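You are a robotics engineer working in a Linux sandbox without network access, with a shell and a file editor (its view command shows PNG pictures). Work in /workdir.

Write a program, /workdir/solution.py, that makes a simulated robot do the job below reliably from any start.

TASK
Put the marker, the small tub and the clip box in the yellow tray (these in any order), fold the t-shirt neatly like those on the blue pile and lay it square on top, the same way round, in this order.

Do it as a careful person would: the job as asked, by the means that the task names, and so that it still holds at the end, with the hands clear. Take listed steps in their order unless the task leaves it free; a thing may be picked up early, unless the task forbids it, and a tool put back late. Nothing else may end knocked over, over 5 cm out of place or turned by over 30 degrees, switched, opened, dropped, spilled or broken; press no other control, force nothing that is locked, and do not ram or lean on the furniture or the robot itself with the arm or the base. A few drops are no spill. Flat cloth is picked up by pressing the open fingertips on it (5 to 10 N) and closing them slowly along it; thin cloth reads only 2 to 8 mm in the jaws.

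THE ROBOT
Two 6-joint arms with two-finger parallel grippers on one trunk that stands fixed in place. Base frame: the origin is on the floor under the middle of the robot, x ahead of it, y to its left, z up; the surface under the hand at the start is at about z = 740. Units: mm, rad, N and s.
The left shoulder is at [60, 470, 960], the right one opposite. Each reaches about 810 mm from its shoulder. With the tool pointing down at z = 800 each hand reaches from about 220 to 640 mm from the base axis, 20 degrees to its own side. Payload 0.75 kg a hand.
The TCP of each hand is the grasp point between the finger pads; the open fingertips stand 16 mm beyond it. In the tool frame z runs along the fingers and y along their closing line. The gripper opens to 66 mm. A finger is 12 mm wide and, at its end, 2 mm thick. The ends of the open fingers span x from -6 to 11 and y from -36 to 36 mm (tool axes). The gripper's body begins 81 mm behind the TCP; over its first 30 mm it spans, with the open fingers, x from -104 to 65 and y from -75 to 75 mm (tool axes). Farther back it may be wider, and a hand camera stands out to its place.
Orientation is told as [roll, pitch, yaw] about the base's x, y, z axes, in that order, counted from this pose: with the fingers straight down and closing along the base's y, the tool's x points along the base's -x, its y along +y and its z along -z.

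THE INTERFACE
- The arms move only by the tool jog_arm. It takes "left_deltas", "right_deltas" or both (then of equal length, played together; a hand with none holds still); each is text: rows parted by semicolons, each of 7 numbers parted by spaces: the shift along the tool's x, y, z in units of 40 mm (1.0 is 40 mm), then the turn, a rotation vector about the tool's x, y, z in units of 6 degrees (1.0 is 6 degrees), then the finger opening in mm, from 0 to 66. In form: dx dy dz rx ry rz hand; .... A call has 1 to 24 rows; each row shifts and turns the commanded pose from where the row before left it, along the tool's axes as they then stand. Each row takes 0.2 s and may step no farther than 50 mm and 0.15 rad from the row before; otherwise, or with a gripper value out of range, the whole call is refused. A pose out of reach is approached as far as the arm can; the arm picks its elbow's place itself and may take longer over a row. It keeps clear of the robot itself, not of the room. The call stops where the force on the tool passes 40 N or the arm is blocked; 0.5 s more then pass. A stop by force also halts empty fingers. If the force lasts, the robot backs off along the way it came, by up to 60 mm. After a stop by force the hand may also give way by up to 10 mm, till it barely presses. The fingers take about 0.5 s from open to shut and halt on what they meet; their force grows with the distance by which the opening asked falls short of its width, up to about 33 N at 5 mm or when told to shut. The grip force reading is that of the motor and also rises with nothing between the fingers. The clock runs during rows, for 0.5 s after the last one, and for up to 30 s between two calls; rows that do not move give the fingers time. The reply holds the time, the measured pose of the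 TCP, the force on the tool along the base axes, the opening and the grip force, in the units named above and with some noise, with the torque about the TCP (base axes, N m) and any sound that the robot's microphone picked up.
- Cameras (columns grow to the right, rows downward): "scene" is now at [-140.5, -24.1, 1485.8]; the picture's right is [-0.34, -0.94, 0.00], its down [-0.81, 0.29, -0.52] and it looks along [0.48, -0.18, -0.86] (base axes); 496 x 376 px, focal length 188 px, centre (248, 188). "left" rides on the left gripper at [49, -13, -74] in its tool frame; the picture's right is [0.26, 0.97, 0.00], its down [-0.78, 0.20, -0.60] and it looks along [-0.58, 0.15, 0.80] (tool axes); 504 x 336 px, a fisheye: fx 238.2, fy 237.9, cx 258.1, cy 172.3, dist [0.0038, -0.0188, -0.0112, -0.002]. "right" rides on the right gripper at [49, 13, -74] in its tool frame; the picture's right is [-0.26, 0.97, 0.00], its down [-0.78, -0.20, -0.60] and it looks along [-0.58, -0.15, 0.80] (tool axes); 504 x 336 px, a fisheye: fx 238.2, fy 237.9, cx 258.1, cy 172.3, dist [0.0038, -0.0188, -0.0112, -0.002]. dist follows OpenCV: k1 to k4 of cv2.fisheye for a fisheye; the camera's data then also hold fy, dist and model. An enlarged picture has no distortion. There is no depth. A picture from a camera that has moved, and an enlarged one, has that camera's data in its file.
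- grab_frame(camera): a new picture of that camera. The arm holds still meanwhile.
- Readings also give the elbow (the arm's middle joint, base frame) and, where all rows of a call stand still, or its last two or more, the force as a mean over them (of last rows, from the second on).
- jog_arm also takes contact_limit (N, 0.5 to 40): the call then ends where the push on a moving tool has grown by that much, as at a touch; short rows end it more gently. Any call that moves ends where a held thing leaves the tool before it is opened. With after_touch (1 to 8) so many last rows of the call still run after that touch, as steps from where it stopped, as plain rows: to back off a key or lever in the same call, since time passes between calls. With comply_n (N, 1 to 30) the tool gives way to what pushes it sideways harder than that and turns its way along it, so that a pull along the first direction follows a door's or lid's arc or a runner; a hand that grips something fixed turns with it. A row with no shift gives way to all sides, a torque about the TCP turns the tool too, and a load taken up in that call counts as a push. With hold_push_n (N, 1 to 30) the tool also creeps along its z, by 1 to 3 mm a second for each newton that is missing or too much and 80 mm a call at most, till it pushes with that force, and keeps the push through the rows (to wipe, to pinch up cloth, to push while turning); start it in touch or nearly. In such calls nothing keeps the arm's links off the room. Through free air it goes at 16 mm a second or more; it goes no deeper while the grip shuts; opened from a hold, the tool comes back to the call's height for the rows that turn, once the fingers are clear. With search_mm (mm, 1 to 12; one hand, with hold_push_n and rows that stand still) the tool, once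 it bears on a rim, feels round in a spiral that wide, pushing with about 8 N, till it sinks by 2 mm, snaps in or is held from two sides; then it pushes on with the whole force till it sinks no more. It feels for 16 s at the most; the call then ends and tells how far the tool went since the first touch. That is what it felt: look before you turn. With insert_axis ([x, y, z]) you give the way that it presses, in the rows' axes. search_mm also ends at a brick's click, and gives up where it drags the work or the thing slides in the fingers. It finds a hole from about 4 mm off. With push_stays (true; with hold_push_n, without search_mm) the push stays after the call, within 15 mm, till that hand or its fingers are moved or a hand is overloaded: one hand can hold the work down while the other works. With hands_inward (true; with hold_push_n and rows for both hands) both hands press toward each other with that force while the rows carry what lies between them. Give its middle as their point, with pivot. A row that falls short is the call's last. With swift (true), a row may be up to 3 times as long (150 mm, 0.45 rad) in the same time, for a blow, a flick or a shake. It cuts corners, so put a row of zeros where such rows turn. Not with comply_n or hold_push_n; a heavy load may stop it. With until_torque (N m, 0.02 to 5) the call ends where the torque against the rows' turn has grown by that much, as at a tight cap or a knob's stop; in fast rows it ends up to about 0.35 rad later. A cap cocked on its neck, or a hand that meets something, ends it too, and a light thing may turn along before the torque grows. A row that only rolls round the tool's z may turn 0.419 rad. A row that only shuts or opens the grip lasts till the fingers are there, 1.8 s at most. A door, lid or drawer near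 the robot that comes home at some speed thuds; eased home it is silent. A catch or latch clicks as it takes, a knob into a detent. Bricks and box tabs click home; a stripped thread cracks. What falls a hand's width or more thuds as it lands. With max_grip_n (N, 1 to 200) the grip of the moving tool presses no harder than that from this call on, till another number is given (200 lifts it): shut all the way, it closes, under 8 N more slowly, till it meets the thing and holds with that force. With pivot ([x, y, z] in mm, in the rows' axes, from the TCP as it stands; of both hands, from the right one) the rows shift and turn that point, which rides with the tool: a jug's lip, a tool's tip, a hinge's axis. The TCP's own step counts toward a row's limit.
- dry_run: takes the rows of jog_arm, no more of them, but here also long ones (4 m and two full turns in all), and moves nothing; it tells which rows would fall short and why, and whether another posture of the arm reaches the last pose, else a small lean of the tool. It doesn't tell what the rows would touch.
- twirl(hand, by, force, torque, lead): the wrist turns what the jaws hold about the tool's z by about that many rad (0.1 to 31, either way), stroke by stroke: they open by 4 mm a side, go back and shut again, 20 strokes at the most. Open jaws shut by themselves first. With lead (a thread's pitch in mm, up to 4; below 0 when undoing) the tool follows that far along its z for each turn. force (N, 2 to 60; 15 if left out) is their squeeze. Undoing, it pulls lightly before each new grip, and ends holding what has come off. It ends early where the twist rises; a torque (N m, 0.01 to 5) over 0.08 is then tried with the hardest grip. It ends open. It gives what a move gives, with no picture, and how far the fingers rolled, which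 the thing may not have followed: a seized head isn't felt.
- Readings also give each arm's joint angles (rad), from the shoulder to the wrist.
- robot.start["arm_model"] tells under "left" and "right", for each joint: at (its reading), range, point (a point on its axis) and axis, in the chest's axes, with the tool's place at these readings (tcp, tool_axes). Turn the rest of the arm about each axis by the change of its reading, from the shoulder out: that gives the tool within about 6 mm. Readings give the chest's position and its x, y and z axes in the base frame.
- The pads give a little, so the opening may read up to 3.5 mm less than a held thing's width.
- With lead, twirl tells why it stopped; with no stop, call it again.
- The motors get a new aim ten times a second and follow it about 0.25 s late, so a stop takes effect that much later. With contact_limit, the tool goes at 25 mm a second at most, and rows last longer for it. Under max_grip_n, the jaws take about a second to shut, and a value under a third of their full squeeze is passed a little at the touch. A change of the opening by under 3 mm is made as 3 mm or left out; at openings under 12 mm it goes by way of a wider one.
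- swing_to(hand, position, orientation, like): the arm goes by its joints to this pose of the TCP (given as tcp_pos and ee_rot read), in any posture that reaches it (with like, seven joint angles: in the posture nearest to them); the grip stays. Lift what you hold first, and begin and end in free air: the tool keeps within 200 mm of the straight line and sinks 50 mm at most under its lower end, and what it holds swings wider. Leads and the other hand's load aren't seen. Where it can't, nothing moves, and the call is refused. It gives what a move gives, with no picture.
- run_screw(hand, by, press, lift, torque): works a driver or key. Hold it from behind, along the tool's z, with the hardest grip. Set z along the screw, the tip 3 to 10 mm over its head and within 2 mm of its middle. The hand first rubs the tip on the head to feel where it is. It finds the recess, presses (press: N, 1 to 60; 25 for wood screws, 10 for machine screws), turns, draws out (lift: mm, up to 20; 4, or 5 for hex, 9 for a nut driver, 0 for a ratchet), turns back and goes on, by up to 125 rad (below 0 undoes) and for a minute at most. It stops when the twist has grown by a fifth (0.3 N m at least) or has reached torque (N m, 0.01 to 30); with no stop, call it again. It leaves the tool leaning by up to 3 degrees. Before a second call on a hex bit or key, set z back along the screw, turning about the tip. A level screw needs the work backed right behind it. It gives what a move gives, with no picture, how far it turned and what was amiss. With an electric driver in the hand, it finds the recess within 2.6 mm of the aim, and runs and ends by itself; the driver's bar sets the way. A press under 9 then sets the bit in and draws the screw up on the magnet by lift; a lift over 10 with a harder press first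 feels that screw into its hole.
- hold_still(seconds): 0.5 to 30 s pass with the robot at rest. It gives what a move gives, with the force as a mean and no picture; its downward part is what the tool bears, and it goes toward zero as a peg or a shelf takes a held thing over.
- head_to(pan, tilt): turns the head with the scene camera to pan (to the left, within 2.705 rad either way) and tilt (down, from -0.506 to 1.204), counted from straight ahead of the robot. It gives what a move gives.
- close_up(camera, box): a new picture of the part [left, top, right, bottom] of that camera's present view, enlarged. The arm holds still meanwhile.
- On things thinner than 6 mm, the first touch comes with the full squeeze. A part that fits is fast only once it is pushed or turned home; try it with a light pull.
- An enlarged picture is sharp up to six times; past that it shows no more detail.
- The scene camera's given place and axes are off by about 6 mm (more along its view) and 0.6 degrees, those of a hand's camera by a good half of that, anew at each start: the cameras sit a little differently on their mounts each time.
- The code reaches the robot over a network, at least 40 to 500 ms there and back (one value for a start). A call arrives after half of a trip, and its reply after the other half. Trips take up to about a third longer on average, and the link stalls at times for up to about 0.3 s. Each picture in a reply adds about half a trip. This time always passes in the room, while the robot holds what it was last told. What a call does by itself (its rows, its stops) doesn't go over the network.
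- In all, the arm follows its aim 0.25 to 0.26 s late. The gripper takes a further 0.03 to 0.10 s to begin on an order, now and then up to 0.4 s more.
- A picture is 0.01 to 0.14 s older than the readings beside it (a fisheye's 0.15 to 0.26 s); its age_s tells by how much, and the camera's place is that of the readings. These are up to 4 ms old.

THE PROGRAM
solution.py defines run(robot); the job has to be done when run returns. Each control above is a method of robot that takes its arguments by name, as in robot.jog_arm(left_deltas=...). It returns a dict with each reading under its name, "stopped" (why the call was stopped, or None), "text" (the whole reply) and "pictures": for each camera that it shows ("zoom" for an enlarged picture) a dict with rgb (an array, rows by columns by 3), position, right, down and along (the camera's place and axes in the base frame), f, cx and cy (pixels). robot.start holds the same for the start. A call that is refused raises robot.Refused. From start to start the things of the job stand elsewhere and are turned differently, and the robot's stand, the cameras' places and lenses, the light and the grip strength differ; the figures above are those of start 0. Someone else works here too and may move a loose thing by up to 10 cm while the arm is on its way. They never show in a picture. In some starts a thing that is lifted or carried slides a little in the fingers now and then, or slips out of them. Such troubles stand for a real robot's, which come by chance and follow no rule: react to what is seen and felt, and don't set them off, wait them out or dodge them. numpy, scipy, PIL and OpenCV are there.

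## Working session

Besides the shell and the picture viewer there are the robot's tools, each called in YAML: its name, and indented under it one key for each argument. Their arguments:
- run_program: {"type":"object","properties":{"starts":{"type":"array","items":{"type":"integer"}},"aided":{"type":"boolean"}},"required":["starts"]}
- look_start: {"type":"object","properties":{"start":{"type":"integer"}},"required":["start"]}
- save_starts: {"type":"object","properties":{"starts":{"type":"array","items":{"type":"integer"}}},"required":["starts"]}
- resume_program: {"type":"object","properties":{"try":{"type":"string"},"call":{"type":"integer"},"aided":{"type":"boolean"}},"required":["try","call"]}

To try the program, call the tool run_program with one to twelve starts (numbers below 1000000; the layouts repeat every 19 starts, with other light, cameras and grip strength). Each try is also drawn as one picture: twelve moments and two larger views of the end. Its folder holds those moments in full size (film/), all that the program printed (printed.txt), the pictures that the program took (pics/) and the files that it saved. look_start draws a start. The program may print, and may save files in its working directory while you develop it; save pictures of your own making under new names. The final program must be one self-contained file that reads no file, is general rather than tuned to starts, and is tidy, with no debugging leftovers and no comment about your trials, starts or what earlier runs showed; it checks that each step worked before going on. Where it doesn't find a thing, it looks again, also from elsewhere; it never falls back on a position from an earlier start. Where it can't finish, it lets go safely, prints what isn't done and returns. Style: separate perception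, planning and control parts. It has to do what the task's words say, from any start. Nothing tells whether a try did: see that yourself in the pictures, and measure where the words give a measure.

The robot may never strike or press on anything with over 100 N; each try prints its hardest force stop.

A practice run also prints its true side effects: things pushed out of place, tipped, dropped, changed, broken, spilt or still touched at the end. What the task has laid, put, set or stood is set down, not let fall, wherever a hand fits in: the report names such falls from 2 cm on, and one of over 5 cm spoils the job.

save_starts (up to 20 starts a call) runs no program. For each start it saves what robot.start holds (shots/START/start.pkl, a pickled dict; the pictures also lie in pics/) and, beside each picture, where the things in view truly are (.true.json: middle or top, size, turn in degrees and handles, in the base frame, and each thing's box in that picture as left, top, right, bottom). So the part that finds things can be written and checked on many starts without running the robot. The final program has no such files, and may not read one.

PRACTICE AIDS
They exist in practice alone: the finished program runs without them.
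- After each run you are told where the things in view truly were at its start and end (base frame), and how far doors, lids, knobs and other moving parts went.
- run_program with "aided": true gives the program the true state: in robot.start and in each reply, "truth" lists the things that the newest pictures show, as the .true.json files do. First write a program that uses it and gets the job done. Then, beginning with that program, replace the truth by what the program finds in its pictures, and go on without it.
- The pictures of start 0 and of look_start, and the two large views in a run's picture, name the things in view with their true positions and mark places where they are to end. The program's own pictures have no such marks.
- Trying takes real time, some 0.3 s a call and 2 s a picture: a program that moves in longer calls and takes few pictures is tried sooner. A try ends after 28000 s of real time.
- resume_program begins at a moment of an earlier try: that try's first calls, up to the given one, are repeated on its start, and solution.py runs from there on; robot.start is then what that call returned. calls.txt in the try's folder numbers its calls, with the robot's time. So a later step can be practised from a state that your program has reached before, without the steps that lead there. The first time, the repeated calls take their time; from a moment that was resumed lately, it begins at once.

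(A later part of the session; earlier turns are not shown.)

View /workdir/tmp/a.png

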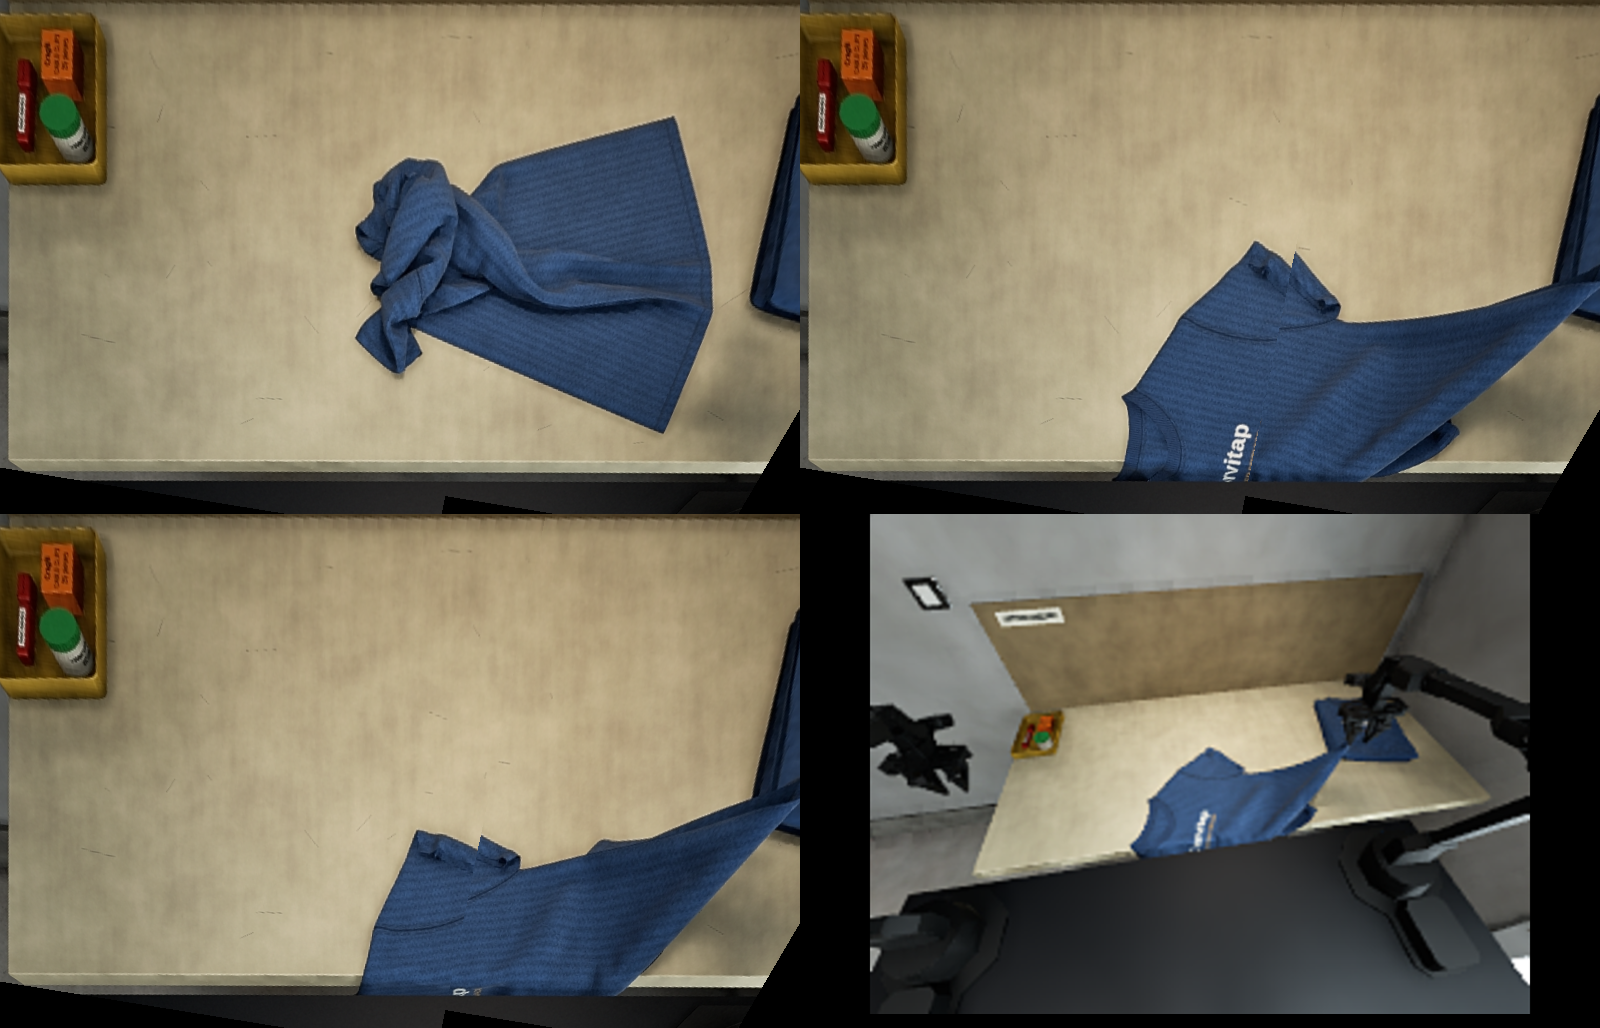

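```bash
cd /workdir && cat tmp/t_fr3.py; python3 tmp/t_fr3.py 031; for s in 68 71; do echo == $s; grep -E "^(PILE|## Pile|=> find F|LAID|SKEW)" runs/031_start$s/log.txt | tail -42; done
```

```text
import sys; sys.path.insert(0,'.')
from meas import *
def ascam(l):
    c=object.__new__(Camera); c.__dict__.update(l['cam']); return c
ims=[];lab=[]
for run in sys.argv[1:]:
  for d in sorted(glob.glob(f'runs/{run}*'),key=lambda d:int(re.findall(r'start(\d+)',d)[0])):
    T=open(d+'/log.txt').read()
    calls=re.findall(r'## Folding.see \((.*?)\)',T)
    for f,a in zip(sorted(glob.glob(d+'/m*_see.pkl')),calls):
        if '180' not in a: continue
        L=pickle.load(open(f,'rb')); rgb=TABLE_MAP.view([ascam(l) for l in L],748)
        t=[t for t in L[-1]['truth'] if t['name']=='work t-shirt'][0]
        for r in find_prints(TABLE_MAP,rgb):
            if abs(wrap(r.angle-180))<35:
                U,V,s=(370,-370),(-30,430),1.2
                im=framed(ascam(L[1]),r,748,U,V,s); im=np.clip(255*(im/255.)**0.7,0,255).astype(np.uint8); o=im.copy()
                px=lambda uv:(int((U[0]-uv[0])/s),int((uv[1]-V[0])/s))
                for u in (-250,-143,0,143,250): cv2.line(o,px((u,-30)),px((u,430)),(0,0,255),1)
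                for v in (0,372): cv2.line(o,px((370,v)),px((-370,v)),(0,0,255),1)
                im=cv2.addWeighted(o,.5,im,.5,0)
                for c in t['own_corners']+[t['neck']]: cv2.circle(im,px(r.local(c)),4,(0,255,255),-1)
                ims.append(im); lab.append(d[5:]); print(d,r.local(t['own_corners']).round().tolist())
        break
cv2.imwrite('tmp/a.png',sheet(ims,3,lab))
runs/031_start68 [[180.0, 84.0], [-234.0, 58.0], [-266.0, 96.0], [261.0, 113.0]]
runs/031_start69 [[177.0, 80.0], [-220.0, 65.0], [-276.0, 97.0], [280.0, 121.0]]
runs/031_start70 [[191.0, 67.0], [-203.0, 67.0], [-290.0, 108.0], [231.0, 118.0]]
runs/031_start71 [[176.0, 88.0], [-218.0, 72.0], [-256.0, 105.0], [268.0, 110.0]]
runs/031_start72 [[217.0, 62.0], [-208.0, 45.0], [-238.0, 91.0], [248.0, 109.0]]
runs/031_start73 [[195.0, 85.0], [-210.0, 93.0], [-272.0, 109.0], [229.0, 117.0]]
runs/031_start74 [[243.0, 98.0], [-245.0, 73.0], [-261.0, 96.0], [275.0, 114.0]]
runs/031_start75 [[184.0, 119.0], [-144.0, 76.0], [-271.0, 99.0], [231.0, 115.0]]
runs/031_start76 [[245.0, 74.0], [-244.0, 55.0], [-219.0, 100.0], [301.0, 125.0]]
runs/031_start77 [[209.0, 62.0], [-184.0, 49.0], [-289.0, 119.0], [217.0, 110.0]]
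runs/031_start78 [[177.0, 90.0], [-188.0, 74.0], [-261.0, 103.0], [265.0, 118.0]]
== 68
=> find F(648,130;-13.0)
=> find F(355,178;-4.2)
## Pile.find () call 99 t 97.1 real 136
=> find F(635,-718;3.1)
PILE []
=> find F(355,177;-4.6)
=> find F(355,178;-4.5)
=> find F(356,178;-4.5)
=> find F(768,472;89.5)
=> find F(768,472;89.4)
## Pile.find ([ 635.3 -718.4]) call 162 t 187.8 real 890
=> find F(635,-718;3.0)
PILE []
## Pile.find ([ 438. -188.]) call 171 t 202.7 real 921
=> find F(442,-193;-19.1)
PILE [([439.0, -197.0, 769.0], -21.0), ([453.0, -189.0, 749.0], -24.0)]
SKEW 14.8 dz 0.4
LAID F(618,-271;-22.6) print in pile frame [-16.1  -5.9] -3.5
## Pile.put_back () call 202 t 254.8 real 1506
## Pile.find ([ 441.7 -193.2]) call 202 t 254.8 real 1506
=> find F(441,-193;-19.3)
PILE [([439.0, -197.0, 769.0], -21.0), ([453.0, -189.0, 749.0], -24.0)]
## Pile.push (left, (F(385,-22;-19.3), F(371,-38;-15.7), F(357,-55;-12.0), F(345,-73;-8.4), F(333,-92;-4.7), F(323,-111;-1.0), F(314,-131;2.6))) call 203 t 254.8 real 1506
## Pile.find ([ 430.4 -268.7]) call 210 t 264.8 real 1554
=> find F(431,-270;8.1)
PILE [([429.0, -271.0, 769.0], 6.0), ([444.0, -260.0, 749.0], 4.0)]
## Pile.push (right, (F(346,-137;8.1), F(341,-172;12.9), F(338,-207;17.6), F(338,-242;22.4), F(341,-277;27.1), F(347,-312;31.8), F(356,-346;36.6))) call 212 t 266.6 real 1557
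## Pile.find ([ 493.9 -422. ]) call 220 t 278.0 real 1633
=> find F(499,-407;45.6)
PILE []
## Pile.push (right, (F(433,-270;45.6), F(463,-287;41.7), F(491,-306;37.8), F(518,-326;33.9), F(544,-349;30.0), F(567,-373;26.0), F(590,-398;22.1))) call 222 t 279.8 real 1635
## Pile.find ([ 595.4 -550.5]) call 228 t 290.4 real 1706
=> find F(595,-537;24.1)
PILE []
## Pile.push (right, (F(578,-388;24.1), F(600,-416;20.4), F(619,-446;16.7), F(637,-476;13.0), F(652,-508;9.4), F(666,-540;5.7), F(677,-574;2.0))) call 230 t 292.3 real 1709
## Pile.find ([ 637.4 -718.2]) call 237 t 303.4 real 1765
=> find F(620,-708;-10.4)
PILE []
=> find F(768,472;89.3)
=> find F(768,472;89.5)
=> find F(354,176;-4.4)
=> find F(353,176;-4.7)
== 71
=> find F(373,240;-0.7)
=> find F(376,239;-0.2)
## Pile.find () call 103 t 120.7 real 147
=> find F(635,-722;1.8)
PILE []
=> find F(380,239;-0.3)
=> find F(380,239;-0.3)
=> find F(380,240;-0.3)
=> find F(768,467;89.1)
=> find F(769,467;89.1)
## Pile.find ([ 634.7 -721.9]) call 167 t 217.8 real 867
=> find F(635,-722;1.6)
PILE []
## Pile.find ([ 438. -188.]) call 178 t 236.4 real 904
=> find F(442,-193;-22.0)
PILE [([443.0, -197.0, 769.0], -23.0), ([457.0, -191.0, 749.0], -26.0)]
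SKEW 9.3 dz 1.7
LAID F(622,-292;-27.6) print in pile frame [-24.3 -18.4] -5.5
## Pile.put_back () call 210 t 288.1 real 1451
## Pile.find ([ 441.6 -192.6]) call 210 t 288.1 real 1451
=> find F(442,-193;-22.4)
PILE [([443.0, -197.0, 769.0], -23.0), ([457.0, -191.0, 749.0], -26.0)]
## Pile.push (left, (F(390,-17;-22.4), F(374,-33;-18.5), F(359,-50;-14.7), F(345,-68;-10.8), F(332,-87;-7.0), F(321,-106;-3.1), F(311,-127;0.8))) call 211 t 288.1 real 1452
## Pile.find ([ 427.6 -268.1]) call 216 t 298.6 real 1518
=> find F(442,-265;1.3)
PILE [([445.0, -266.0, 769.0], 0.0), ([462.0, -263.0, 749.0], -2.0)]
## Pile.push (right, (F(360,-124;1.3), F(348,-161;7.1), F(340,-199;12.9), F(336,-237;18.7), F(336,-276;24.5), F(339,-315;30.3), F(347,-353;36.1))) call 218 t 300.5 real 1521
## Pile.find ([ 495.  -421.7]) call 224 t 311.7 real 1592
=> find F(501,-415;48.7)
PILE []
## Pile.push (right, (F(433,-275;48.7), F(465,-289;44.1), F(496,-307;39.6), F(526,-327;35.0), F(553,-349;30.5), F(579,-373;25.9), F(603,-399;21.3))) call 226 t 313.6 real 1595
## Pile.find ([ 598.7 -554.4]) call 233 t 326.1 real 1656
=> find F(569,-552;10.2)
PILE []
## Pile.push (right, (F(516,-416;10.2), F(517,-448;12.4), F(519,-480;14.6), F(522,-512;16.8), F(527,-543;19.1), F(532,-575;21.3), F(539,-606;23.5))) call 235 t 328.1 real 1659
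## Pile.find ([ 621.5 -726. ]) call 242 t 339.8 real 1721
=> find F(628,-732;24.1)
PILE []
=> find F(768,467;89.1)
=> find F(769,467;89.1)
=> find F(377,238;-0.9)
=> find F(376,238;-0.5)
```

View /workdir/tmp/a.png

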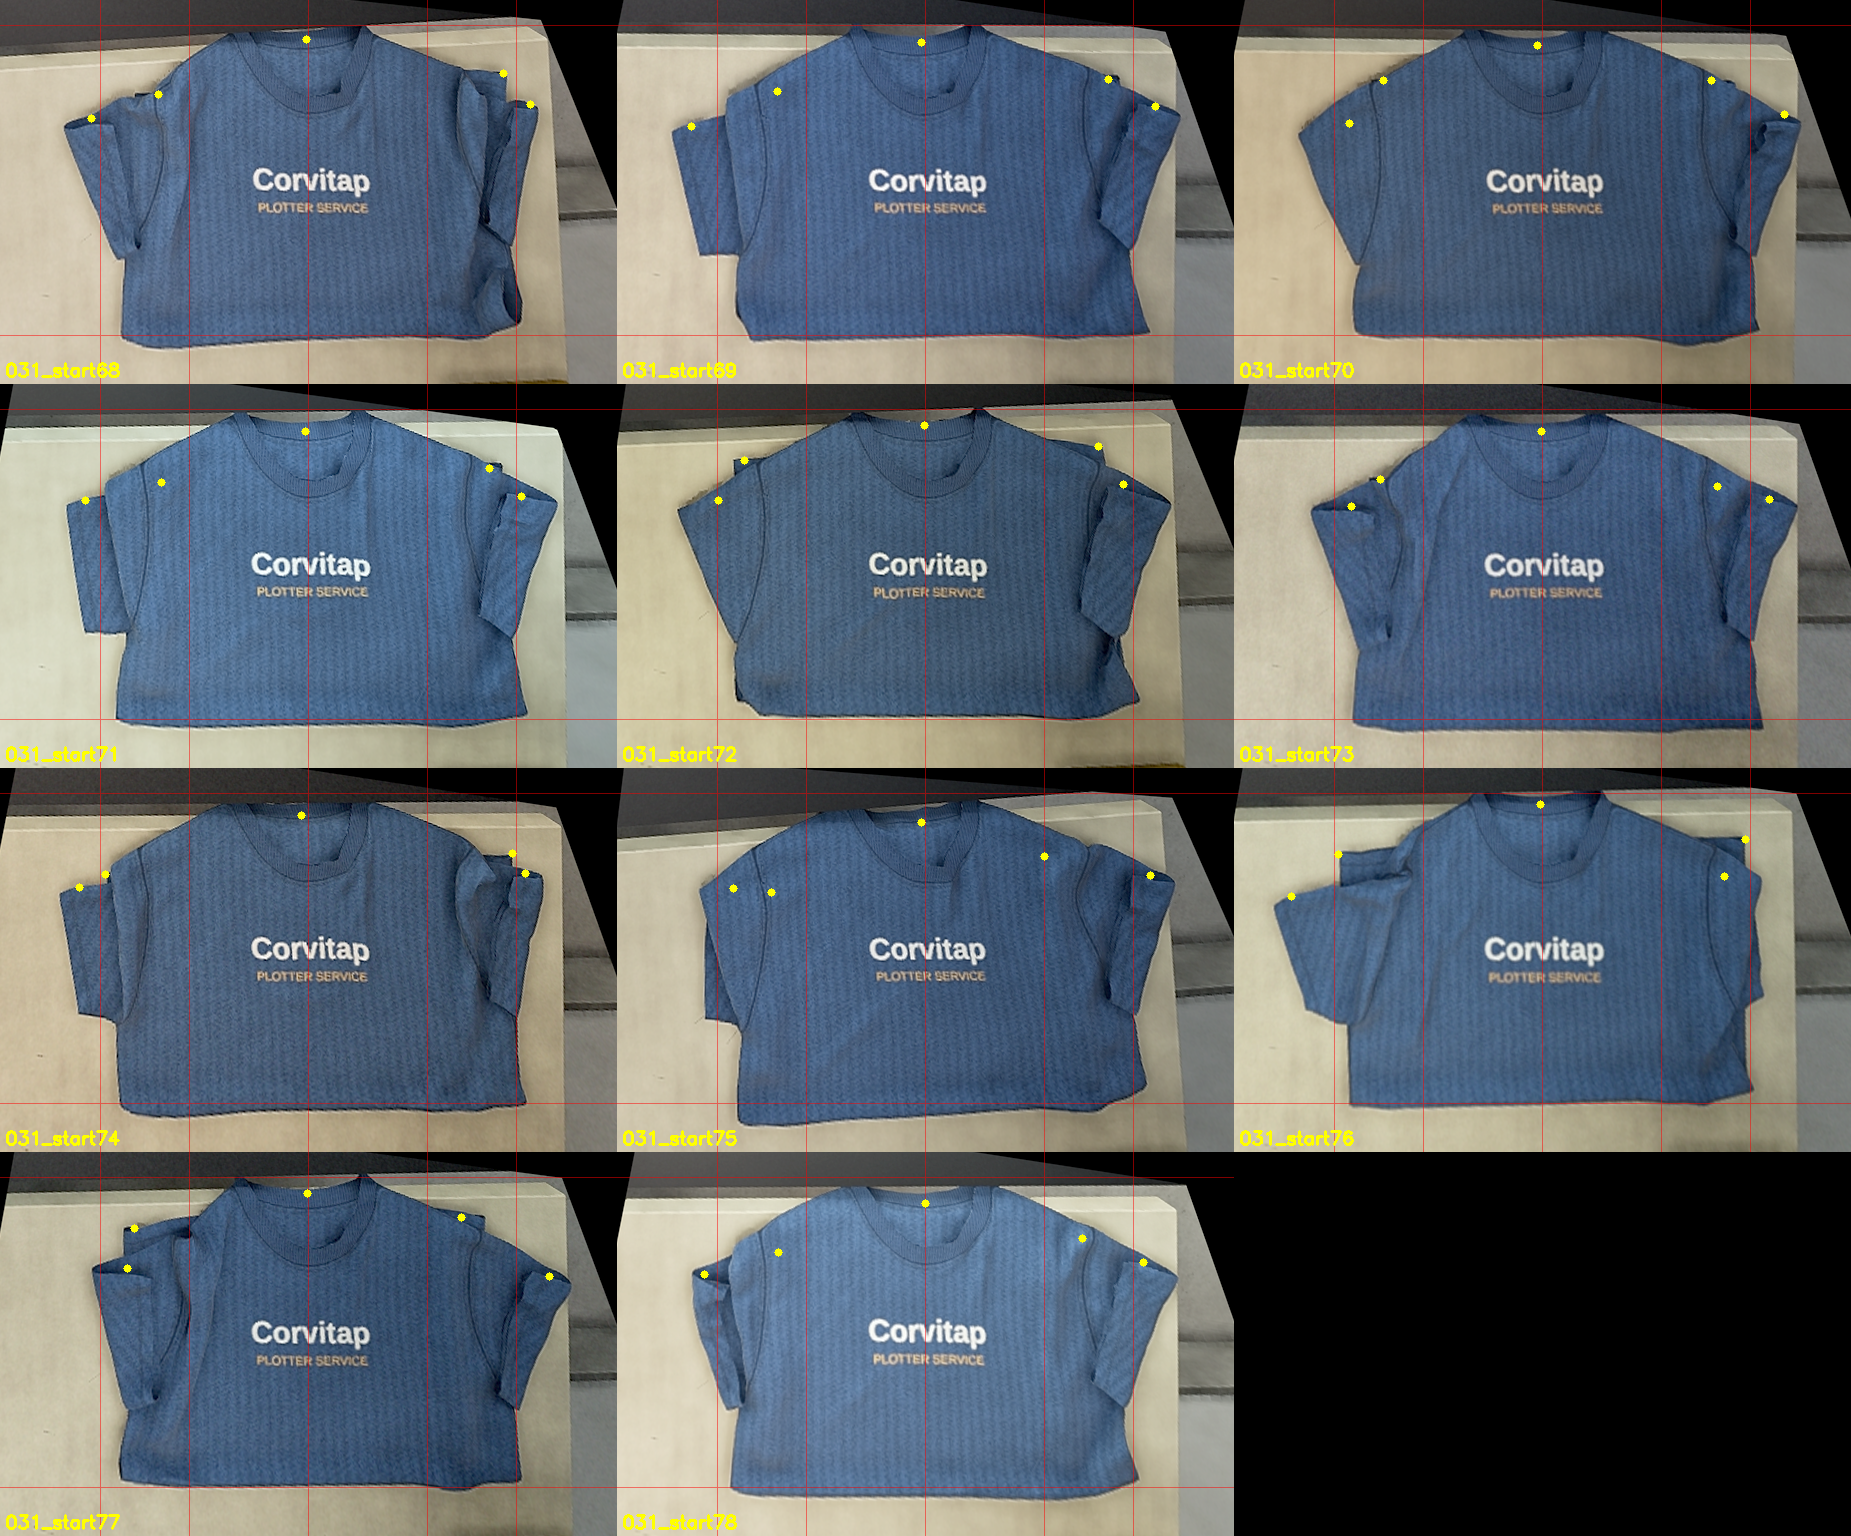

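```bash
cd /workdir && cat tmp/rv.py; for s in 68 69 70 71 72 73 74 75 76 77 78; do echo == $s; awk '/## Folding.lay_on_pile/{f=1} f' runs/031_start$s/log.txt | grep -E "=> see_folded|=> pinch|SKEW|LAID|max_grip_n': 200, 'hold" | sed -e "s/{'max_grip.*\]}//" | cut -c1-220; done; python3 tmp/rv.py 031:74 031:75 031:77 031:78
```

```text
# rv.py run:start ... -> tmp/a.png : stages + final
import sys; sys.path.insert(0,'.')
from meas import *
rows=[]
for a in sys.argv[1:]:
    run,s=a.split(':'); d=f'runs/{run}_start{s}'
    c,T=cam(glob.glob(d+'/m*_final.pkl')[0]); P=[t for t in T if t['name'].startswith('folded')]
    if not P or max(t['centre'][2] for t in P)<760:
        d0=f'runs/027_start{s}'; f=glob.glob(d0+'/m*_final.pkl')[0]
        P=[t for t in cam([x for x in sorted(glob.glob(d0+'/m*_pile.pkl')) if x<f][-1])[1] if t['name'].startswith('folded')]
    p=max(P,key=lambda t:t['centre'][2]); t=[t for t in T if t['name']=='work t-shirt'][0]
    fr=Frame(p['centre'][:2],p['yaw']+90); fr=Frame(fr.place((0,-186)),fr.angle)
    print(a,'top',t['top_z']-779,'corners',fr.local(t['corners']).round().tolist(),'own',fr.local(t['own_corners']).round().tolist(),'neck',fr.local(t['neck']).round(),re.findall('in pile frame (.*)',open(d+'/log.txt').read()))
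    ims=[cv2.imread(f) for f in sorted(glob.glob(d+'/m*_phang.png'))][-5:]
    ims=[cv2.resize(i[:, i.shape[1]//8:-i.shape[1]//8],(320,320)) for i in ims]
    ims+= [np.zeros((320,320,3),np.uint8)]*(5-len(ims))
    r=np.hstack(ims+[cv2.resize(box(framed(c,fr,792)),(289,320),interpolation=cv2.INTER_AREA)]); cv2.putText(r,a,(5,25),0,0.8,(0,255,255),2); rows.append(r)
cv2.imwrite('tmp/a.png',np.vstack(rows))
== 68
=> see_folded (F(214,251;177.3), 376.8 371 383)
  #181 t=218.1 r=1038 n=2  L[567.  86. 744.] e[ 4. -4. -1.] a[-0. -1. -0.] F[-2.  1. 14.] w7.2 R[335. 122. 744.] e[ 7.  2. -1.] a[ 2. -1.  0.] F[-1. -0. 16.] w7.2 
=> pinch {left:H(560,92;-183;[18. -1.]), right:H(326,115;15;[25.  7.])}
SKEW 14.8 dz 0.4
LAID F(618,-271;-22.6) print in pile frame [-16.1  -5.9] -3.5
== 69
=> see_folded (F(216,240;180.5), 373.5 370 377)
  #189 t=273.0 r=1107 n=2  L[573.  92. 743.] e[ 5. -4. -0.] a[-1. -1. -0.] F[-3.  2. 15.] w7.0 R[333. 123. 745.] e[ 7.  5. -1.] a[ 3. -1.  0.] F[ 0.  1. 14.] w7.0 
=> pinch {left:H(564,99;-180;[18.  0.]), right:H(324,109;13;[23.  6.])}
SKEW 12.7 dz 2.4
LAID F(633,-260;-19.8) print in pile frame [  3.6 -11.8] 0.0
== 70
=> see_folded (F(213,235;180.4), 373.0 373 373)
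  #183 t=252.9 r=1111 n=2  L[569.  88. 744.] e[ 6. -3. -0.] a[-1. -2. -0.] F[-6.  4. 14.] w7.0 R[324. 113. 747.] e[ 5.  3. -0.] a[ 2. -1.  0.] F[-3. -8. 13.] w8.0 
=> pinch {left:H(557,95;-180;[17.  0.]), right:H(316,105;8;[23.  3.])}
SKEW 9.5 dz -7.7
LAID F(625,-279;-24.3) print in pile frame [ -7.2 -17.4] -2.2
== 71
=> see_folded (F(211,238;179.7), 379.0 377 381)
  #189 t=253.9 r=1028 n=2  L[574.  87. 744.] e[ 6. -3.  0.] a[-1. -2. -0.] F[-3.  1. 15.] w7.0 R[336. 114. 744.] e[ 6.  2. -1.] a[ 2. -1.  0.] F[-1.  2. 11.] w7.5  right hand out of reach, approached as far as the arm ca
=> pinch {left:H(561,93;-180;[19. -0.]), right:H(325,106;13;[22.  5.])}
SKEW 9.3 dz 1.7
LAID F(622,-292;-27.6) print in pile frame [-24.3 -18.4] -5.5
== 72
=> see_folded (F(219,250;177.5), 368.0 368 368)
  #192 t=226.8 r=1126 n=2  L[560.  89. 743.] e[ 5. -1. -0.] a[-1. -1. -0.] F[ 0. -1. 15.] w6.7 R[322. 126. 749.] e[ 5.  4. -0.] a[ 2. -1.  0.] F[-0. -1. 15.] w7.4 
=> pinch {left:H(550,92;-183;[15. -1.]), right:H(315,114;15;[22.  6.])}
SKEW 15.7 dz 12.8
LAID F(612,-282;-24.9) print in pile frame [-21.5  -2.5] -4.5
== 73
=> see_folded (F(210,236;180.2), 384.3 385 383)
  #181 t=286.7 r=1113 n=2  L[575.  87. 744.] e[ 5. -2. -1.] a[-1. -2. -0.] F[-3.  2. 14.] w3.5 R[339. 116. 748.] e[ 6.  4. -1.] a[ 2. -1.  0.] F[-3. -7. 14.] w8.4 
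=> pinch {left:H(564,94;-180;[20.  0.]), right:H(330,105;13;[22.  5.])}
SKEW 4.6 dz 4.6
LAID F(626,-283;-27.4) print in pile frame [-21.9 -15.9] -7.3
== 74
=> see_folded (F(207,242;179.1), 380.0 378 382)
  #185 t=250.9 r=1030 n=2  L[564.  90. 743.] e[ 4. -2. -0.] a[-1. -1. -0.] F[-9.  6. 15.] w6.9 R[330. 120. 752.] e[3. 3. 0.] a[ 2. -1.  0.] F[-3. -5. 13.] w6.2 
=> pinch {left:H(557,93;-181;[17. -0.]), right:H(323,109;12;[24.  5.])}
SKEW 9.6 dz -7.0
LAID F(634,-281;-26.3) print in pile frame [ -8.9 -23.3] -5.5
== 75
=> see_folded (F(204,260;175.7), 386.1 378 395)
  #184 t=238.7 r=1062 n=2  L[571.  83. 743.] e[ 5. -3. -0.] a[-1. -2. -1.] F[-5.  3. 14.] w4.8 R[347. 126. 753.] e[8. 2. 0.] a[ 2. -2. -0.] F[-3. -9. 14.] w8.2 
=> pinch {left:H(557,90;-184;[17. -1.]), right:H(334,119;19;[26.  9.])}
SKEW 6.3 dz -12.7
LAID F(626,-287;-25.8) print in pile frame [-20.3 -21.2] -5.9
== 76
=> see_folded (F(219,246;179.0), 371.6 367 376)
  #209 t=241.5 r=1126 n=2  L[570.  90. 743.] e[ 4. -2. -1.] a[-1. -2. -1.] F[-2.  1. 14.] w6.4 R[330. 125. 751.] e[ 6.  4. -1.] a[ 2. -1.  0.] F[-3. -2. 15.] w7.2 
=> pinch {left:H(562,97;-181;[18. -0.]), right:H(321,113;12;[27.  6.])}
SKEW 8.7 dz -5.6
LAID F(597,-285;-27.3) print in pile frame [-22.6  -2.9] -5.6
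== 77
=> see_folded (F(219,234;178.8), 369.4 367 371)
  #224 t=260.2 r=1178 n=2  L[570.  77. 745.] e[ 5. -2. -0.] a[-1. -2. -0.] F[-4.  2. 14.] w7.2 R[324. 106. 748.] e[ 4.  3. -0.] a[ 1. -1.  0.] F[-1. -2. 15.] w8.6 
=> pinch {left:H(557,84;-181;[20. -0.]), right:H(318,101;7;[22.  3.])}
SKEW 2.5 dz 2.5
LAID F(611,-284;-26.6) print in pile frame [-27.2  -3.8] -6.7
== 78
=> see_folded (F(207,242;179.7), 382.5 383 382)
  #185 t=242.4 r=1091 n=2  L[577.  89. 744.] e[ 7. -3. -0.] a[-1. -2. -0.] F[-6.  4. 14.] w6.4 R[336. 119. 748.] e[ 8.  3. -1.] a[ 2. -1.  0.] F[ -2. -10.  14.] w6.4 
=> pinch {left:H(558,97;-180;[17. -0.]), right:H(323,111;13;[24.  5.])}
SKEW -0.8 dz 2.6
LAID F(625,-260;-18.9) print in pile frame [  2.6 -14.9] 0.9
031:74 top 59.0 corners [[-138.0, 339.0], [-134.0, 22.0], [136.0, 21.0], [142.0, 370.0]] own [[41.0, 88.0], [-42.0, 76.0], [38.0, 123.0], [-55.0, 148.0]] neck [11.  8.] ['[ -8.9 -23.3] -5.5']
031:75 top 49.0 corners [[-139.0, 378.0], [-147.0, 37.0], [99.0, 26.0], [148.0, 362.0]] own [[12.0, 116.0], [-44.0, 92.0], [44.0, 170.0], [-62.0, 157.0]] neck [-25.  38.] ['[-20.3 -21.2] -5.9']
031:77 top 36.0 corners [[-147.0, 368.0], [-158.0, 43.0], [166.0, 54.0], [145.0, 357.0]] own [[44.0, 52.0], [-61.0, 61.0], [26.0, 153.0], [-15.0, 114.0]] neck [-3. 18.] ['[-27.2  -3.8] -6.7']
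031:78 top 40.0 corners [[-138.0, 373.0], [-151.0, 36.0], [150.0, 28.0], [145.0, 362.0]] own [[59.0, 75.0], [-37.0, 93.0], [39.0, 141.0], [-50.0, 132.0]] neck [ 8. 14.] ['[  2.6 -14.9] 0.9']
```

View /workdir/tmp/a.png

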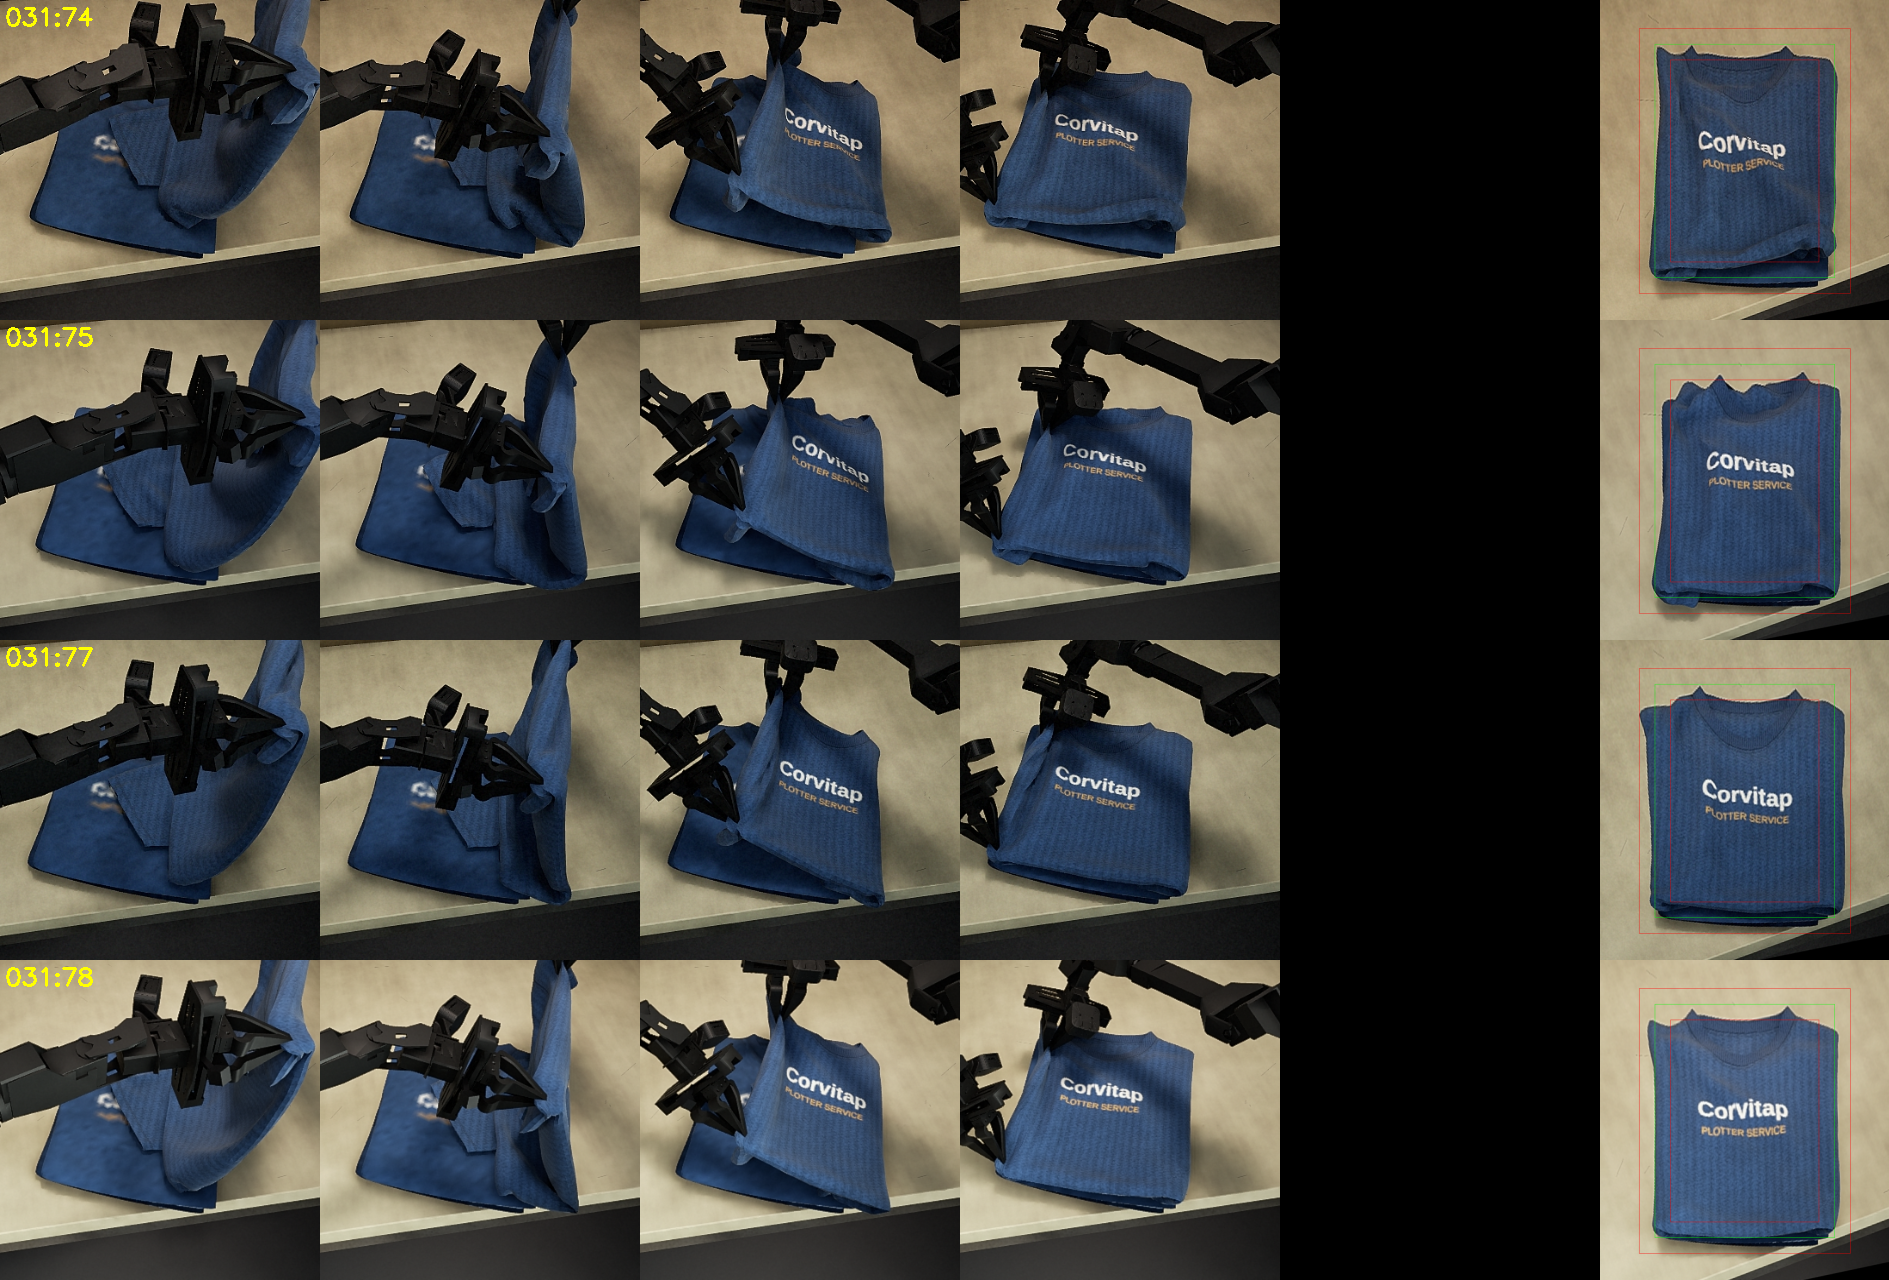

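```bash
cd /workdir && for s in 68 71; do awk '/## Pile.put_back/{f=1} /## Tidying/{if(f) exit} f' runs/031_start$s/log.txt | grep -v -E "^(PILE|## Pile.find)" | cut -c1-200; done; for r in 026 027 031; do for d in runs/${r}_*; do echo $d $(awk '/## Pile.put_back/{f=1} /## Tidying/{if(f) exit} f' $d/log.txt | grep -A6 "## Pile.push" | grep -E "n=(6|7|8|9|1[0-9]) \{\}" | sed -E 's/.* ([LR])\[ *([-0-9]+)\. +([-0-9]+)\. +([0-9]+)\.\].*/\1\4/' | tr '\n' ' '); done; done
```

```text
## Pile.put_back () call 202 t 254.8 real 1506
=> find F(441,-193;-19.3)
## Pile.push (left, (F(385,-22;-19.3), F(371,-38;-15.7), F(357,-55;-12.0), F(345,-73;-8.4), F(333,-92;-4.7), F(323,-111;-1.0), F(314,-131;2.6))) call 203 t 254.8 real 1506
  #204 t=257.3 r=1509 n=6 {'swift': True} L[404.  31. 915.] e[ 2.  6. -5.] a[1. 1. 0.] F[-6.  4. -1.] w65.4 
  #205 t=258.5 r=1510 n=3 {} L[401.  23. 787.] e[1. 6. 2.] a[ 1.  1. -0.] F[ 1. -2.  2.] w65.4 
  #206 t=259.3 r=1510 n=1 {} L[398.  17. 783.] e[-1. -1. -2.] a[-0. -0.  0.] F[ 1. -1.  1.] w65.4 
  #207 t=260.2 r=1511 n=2 {} L[395.  15. 750.] e[-4. -0. -2.] a[0. 0. 0.] F[-4.  2.  2.] w65.4 
  #208 t=261.0 r=1512 n=1 {} L[398.  13. 749.] e[-1. -2. -3.] a[-0. -0.  0.] F[-5.  4.  2.] w65.4 
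  #209 t=263.2 r=1549 n=8 {} L[ 317. -130.  747.] e[ 3.  1. -6.] a[ 1.  0. -0.] F[-3.  9.  1.] w65.4 
  #210 t=264.8 r=1554 n=5 {} L[312. -88. 903.] e[ -1.  -2. -30.] a[ 2.  1. -0.] F[-1.  0. -2.] w65.4 
=> push None
  #211 t=266.6 r=1556 n=6 {'swift': True} L[337. 473. 969.] e[ -3.  -7. -11.] a[-0.  2. -1.] F[ 2.  1. -2.] w65.4 
=> find F(431,-270;8.1)
## Pile.push (right, (F(346,-137;8.1), F(341,-172;12.9), F(338,-207;17.6), F(338,-242;22.4), F(341,-277;27.1), F(347,-312;31.8), F(356,-346;36.6))) call 212 t 266.6 real 1557
  #213 t=268.5 r=1558 n=5 {'swift': True} R[340. -92. 921.] e[ 1. -4.  1.] a[-0.  1.  1.] F[-5. -7. -1.] w14.4 
  #214 t=269.7 r=1560 n=3 {} R[340. -98. 789.] e[-0. -2.  4.] a[-0.  0.  0.] F[0. 2. 1.] w14.4 
  #215 t=270.5 r=1560 n=1 {} R[339. -98. 780.] e[-1. -2. -5.] a[-0.  1.  0.] F[-2. -2.  2.] w14.4 
  #216 t=271.3 r=1561 n=1 {} R[341. -95. 783.] e[ 1.  1. -2.] a[ 0.  0. -0.] F[-4. -6.  1.] w14.4 
  #217 t=272.2 r=1562 n=2 {} R[341. -95. 754.] e[1. 2. 2.] a[ 0. -0. -0.] F[-0. -1.  2.] w14.4 
  #218 t=273.0 r=1562 n=1 {} R[341. -97. 749.] e[ 0.  0. -3.] a[ 0. -0. -0.] F[1. 2. 1.] w14.4 
  #219 t=276.4 r=1626 n=14 {} R[ 353. -339.  745.] e[-3.  8. -8.] a[0. 0. 1.] F[ 1.  5. -2.] w14.4 
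  #220 t=278.0 r=1633 n=5 {} R[ 327. -311.  918.] e[ -2.  -1. -15.] a[-1.  1.  0.] F[-1.  1. -3.] w14.4 
=> push None
  #221 t=279.8 r=1634 n=5 {'swift': True} R[ 129. -714. 1068.] e[-1.  6. -2.] a[ 0. -0.  0.] F[-1.  2. -3.] w14.4 
=> find F(499,-407;45.6)
## Pile.push (right, (F(433,-270;45.6), F(463,-287;41.7), F(491,-306;37.8), F(518,-326;33.9), F(544,-349;30.0), F(567,-373;26.0), F(590,-398;22.1))) call 222 t 279.8 real 1635
  #223 t=282.1 r=1636 n=7 {'swift': True} R[ 391. -240.  918.] e[-6. -5. -2.] a[-0.  1. -0.] F[-3. -3. -2.] w65.7 
  #224 t=283.6 r=1637 n=3 {} R[ 402. -241.  787.] e[-1.  0.  2.] a[0. 0. 0.] F[0. 0. 2.] w65.7 
  #225 t=284.6 r=1638 n=2 {} R[ 400. -247.  751.] e[-5. -5. -1.] a[-1.  1.  0.] F[-3. -3.  2.] w65.7 
  #226 t=285.4 r=1639 n=1 {} R[ 406. -242.  751.] e[ 1.  1. -1.] a[ 0.  0. -0.] F[-3. -4.  2.] w65.7 
  #227 t=288.9 r=1695 n=14 {} R[ 591. -384.  760.] e[ 2. 14.  7.] a[ 1. -1.  1.] F[-8.  2.  6.] w66.0 
  #228 t=290.4 r=1706 n=5 {} R[ 576. -354.  907.] e[  3.   2. -26.] a[-1.  2. -0.] F[-1.  0. -3.] w65.7 
=> push None
  #229 t=292.3 r=1708 n=6 {'swift': True} R[ 130. -715. 1063.] e[-0.  5. -7.] a[-0.  0.  0.] F[-2.  3. -3.] w65.7 
=> find F(595,-537;24.1)
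## Pile.push (right, (F(578,-388;24.1), F(600,-416;20.4), F(619,-446;16.7), F(637,-476;13.0), F(652,-508;9.4), F(666,-540;5.7), F(677,-574;2.0))) call 230 t 292.3 real 1709
  #231 t=294.5 r=1710 n=7 {'swift': True} R[ 549. -343.  921.] e[-9. -1.  1.] a[-0.  1.  0.] F[-6. -2. -1.] w13.5 
  #232 t=295.7 r=1711 n=3 {} R[ 556. -347.  787.] e[-5.  3.  2.] a[ 0.  1. -0.] F[0. 1. 1.] w13.5 
  #233 t=296.4 r=1712 n=1 {} R[ 558. -352.  781.] e[-3. -2. -4.] a[-0.  1. -0.] F[-4. -2.  2.] w13.5 
  #234 t=297.2 r=1713 n=1 {} R[ 561. -352.  782.] e[-0. -3. -3.] a[-1.  0.  0.] F[-4. -2.  1.] w13.5 
  #235 t=298.2 r=1713 n=2 {} R[ 563. -352.  752.] e[ 1. -1.  0.] a[-0. -0. -0.] F[-6. -2.  2.] w13.5 
  #236 t=301.7 r=1757 n=14 {} R[ 688. -570.  766.] e[10.  4. 13.] a[ 0. -2.  1.] F[2. 2. 8.] w13.2 
  #237 t=303.4 r=1765 n=5 {} R[ 682. -529.  908.] e[  7.  -0. -25.] a[0. 2. 0.] F[ 6. -0. -2.] w13.5 
=> push None
  #238 t=305.4 r=1766 n=6 {'swift': True} R[ 137. -715. 1053.] e[  7.   5. -17.] a[2. 1. 0.] F[-0. -1. -2.] w13.5 
=> find F(620,-708;-10.4)
=> put_back None
## Pile.put_back () call 210 t 288.1 real 1451
=> find F(442,-193;-22.4)
## Pile.push (left, (F(390,-17;-22.4), F(374,-33;-18.5), F(359,-50;-14.7), F(345,-68;-10.8), F(332,-87;-7.0), F(321,-106;-3.1), F(311,-127;0.8))) call 211 t 288.1 real 1452
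  #212 t=290.9 r=1454 n=6 {'swift': True} L[410.  31. 915.] e[ 0.  1. -5.] a[1. 1. 1.] F[-5.  5. -0.] w65.8 
  #213 t=292.2 r=1455 n=3 {} L[406.  23. 786.] e[-1.  1.  1.] a[ 1.  0. -0.] F[ 1. -1.  2.] w65.8 
  #214 t=293.3 r=1457 n=2 {} L[404.  21. 754.] e[-2.  1.  2.] a[ 0.  0. -0.] F[ 2. -0.  2.] w65.8 
  #215 t=296.9 r=1508 n=14 {} L[ 316. -122.  759.] e[5. 4. 6.] a[ 0. -0.  1.] F[-3. 10.  8.] w65.8 
  #216 t=298.6 r=1518 n=5 {} L[306. -77. 906.] e[ -5.   5. -27.] a[ 3.  1. -0.] F[-1.  0. -2.] w65.8 
=> push None
  #217 t=300.5 r=1520 n=6 {'swift': True} L[336. 471. 970.] e[ -4.  -9. -10.] a[-0.  2. -1.] F[ 2.  0. -2.] w65.8 
=> find F(442,-265;1.3)
## Pile.push (right, (F(360,-124;1.3), F(348,-161;7.1), F(340,-199;12.9), F(336,-237;18.7), F(336,-276;24.5), F(339,-315;30.3), F(347,-353;36.1))) call 218 t 300.5 real 1521
  #219 t=302.8 r=1523 n=5 {'swift': True} R[350. -77. 917.] e[-8. -3. -3.] a[-0.  1.  0.] F[-4. -7. -2.] w14.2 
  #220 t=304.2 r=1524 n=3 {} R[356. -83. 785.] e[-3. -1.  0.] a[-0.  0. -0.] F[1. 2. 2.] w14.2 
  #221 t=305.5 r=1526 n=2 {} R[356. -85. 752.] e[-3. -1. -0.] a[-0.  0. -0.] F[1. 1. 1.] w14.2 
  #222 t=306.4 r=1526 n=1 {} R[357. -86. 749.] e[-1. -2. -3.] a[-0.  0.  0.] F[-5. -8.  2.] w14.2 
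  #223 t=310.0 r=1585 n=14 {} R[ 345. -349.  747.] e[-2.  4. -6.] a[-0.  1.  1.] F[ 2.  4. -2.] w14.0 
  #224 t=311.7 r=1592 n=5 {} R[ 318. -320.  920.] e[ -2.  -3. -13.] a[-1.  1.  0.] F[ 0.  0. -2.] w14.2 
=> push None
  #225 t=313.6 r=1594 n=5 {'swift': True} R[ 132. -718. 1060.] e[  2.   2. -10.] a[ 0. -0.  0.] F[-1.  2. -2.] w14.2 
=> find F(501,-415;48.7)
## Pile.push (right, (F(433,-275;48.7), F(465,-289;44.1), F(496,-307;39.6), F(526,-327;35.0), F(553,-349;30.5), F(579,-373;25.9), F(603,-399;21.3))) call 226 t 313.6 real 1595
  #227 t=316.3 r=1597 n=7 {'swift': True} R[ 400. -245.  919.] e[ 4. -3. -1.] a[ 0.  1. -0.] F[-3. -3. -1.] w14.2 
  #228 t=317.7 r=1598 n=3 {} R[ 404. -242.  790.] e[2. 5. 5.] a[-0.  0. -0.] F[1. 1. 2.] w14.2 
  #229 t=318.6 r=1598 n=1 {} R[ 401. -248.  781.] e[-1. -1. -4.] a[0. 1. 0.] F[1. 1. 1.] w14.2 
  #230 t=319.7 r=1599 n=2 {} R[ 397. -255.  749.] e[-6. -7. -3.] a[-0.  0.  0.] F[-4. -2.  2.] w14.2 
  #231 t=320.6 r=1600 n=1 {} R[ 404. -247.  749.] e[ 1.  1. -3.] a[0. 0. 0.] F[-3. -3.  2.] w14.2 
  #232 t=324.2 r=1651 n=14 {} R[ 601. -393.  748.] e[-2.  7. -5.] a[1. 0. 0.] F[-8. -1.  2.] w14.0 
  #233 t=326.1 r=1656 n=5 {} R[ 586. -360.  904.] e[ -0.  -3. -29.] a[-1.  2. -0.] F[-1. -1. -2.] w14.2 
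=> push None
  #234 t=328.1 r=1658 n=6 {'swift': True} R[ 133. -720. 1057.] e[  3.  -0. -13.] a[0. 0. 0.] F[-2.  3. -3.] w14.2 
=> find F(569,-552;10.2)
## Pile.push (right, (F(516,-416;10.2), F(517,-448;12.4), F(519,-480;14.6), F(522,-512;16.8), F(527,-543;19.1), F(532,-575;21.3), F(539,-606;23.5))) call 235 t 328.1 real 1659
  #236 t=330.4 r=1660 n=6 {'swift': True} R[ 500. -368.  918.] e[-7. -1. -2.] a[1. 1. 0.] F[-4. -1. -1.] w65.5 
  #237 t=331.6 r=1662 n=3 {} R[ 505. -371.  787.] e[-3.  4.  2.] a[0. 0. 0.] F[2. 2. 2.] w65.5 
  #238 t=332.6 r=1663 n=1 {} R[ 507. -376.  782.] e[-2. -1. -3.] a[-0.  0. -0.] F[-2.  0.  1.] w65.5 
  #239 t=333.7 r=1664 n=2 {} R[ 507. -379.  750.] e[-2. -3. -2.] a[-0.  0. -0.] F[-0. -0.  2.] w65.5 
  #240 t=334.6 r=1664 n=1 {} R[ 508. -378.  749.] e[-1. -2. -3.] a[-0.  0.  0.] F[-4. -2.  2.] w65.5 
  #241 t=338.1 r=1715 n=14 {} R[ 540. -600.  752.] e[ 1.  6. -1.] a[0. 1. 1.] F[-5.  2.  2.] w65.5 
  #242 t=339.8 r=1721 n=5 {} R[ 523. -565.  913.] e[  2.  -1. -20.] a[0. 2. 0.] F[-0. -1. -2.] w65.5 
=> push None
  #243 t=341.5 r=1722 n=5 {'swift': True} R[ 135. -719. 1063.] e[ 5.  1. -7.] a[0. 0. 0.] F[-1.  2. -4.] w65.5 
=> find F(628,-732;24.1)
!! Pile put_back Failure('the pile is not back in its place')
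## Folding.put_down () call 244 t 341.5 real 1723
=> put_down None
  #245 t=343.4 r=1725 n=4 {'swift': True} R[ 335. -484.  982.] e[-5. -4.  2.] a[-0.  1. -1.] F[-3.  0. -1.] w65.5 
runs/026_start43
runs/026_start44 L745 R747 R752 R761
runs/026_start45 L747 R746 R752 R749
runs/026_start46 L744 R746 R749 R749
runs/026_start47 L749 R747 R751 R750
runs/026_start48 L746 R748 R757 R760
runs/026_start49 L747 R745 R761
runs/026_start50 L762 R748 R749 R749
runs/026_start51 L756 R745 R745 R756
runs/026_start52 L759 R745 R761 R746
runs/026_start53 L744 R747 R750 R749
runs/026_start54 L750 R747 R758
runs/027_start55 R748 R756
runs/027_start56 L747 R747 R756 R759
runs/027_start57 L747 R747 R747 R760
runs/027_start58 L751 R747 R756 R750
runs/027_start59 L759 R746 R753 R749
runs/027_start60 L757 R752 R750
runs/027_start61 L759 R745 R754 R761
runs/027_start62 L751 R747 R754 R748
runs/027_start63 L745 R749 R761
runs/027_start64 L761 R748 R759
runs/027_start65 L760 R746 R762 R745 R754
runs/027_start66 L751 R746 R754 R764
runs/031_start67
runs/031_start68 L747 R760 R766
runs/031_start69 L763 R745 R761 R749
runs/031_start70 L751 R745 R757
runs/031_start71 L759 R747 R748 R752
runs/031_start72 L759 R748 R747 R749
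runs/031_start73 L761 R745 R752 R758
runs/031_start74 L758 R746 R745 R755
runs/031_start75 L760 R746 R757 R757
runs/031_start76 L749 R746 R749 R760
runs/031_start77 L747 R746 R751 R750
runs/031_start78 L748 R746 R755 R759
```

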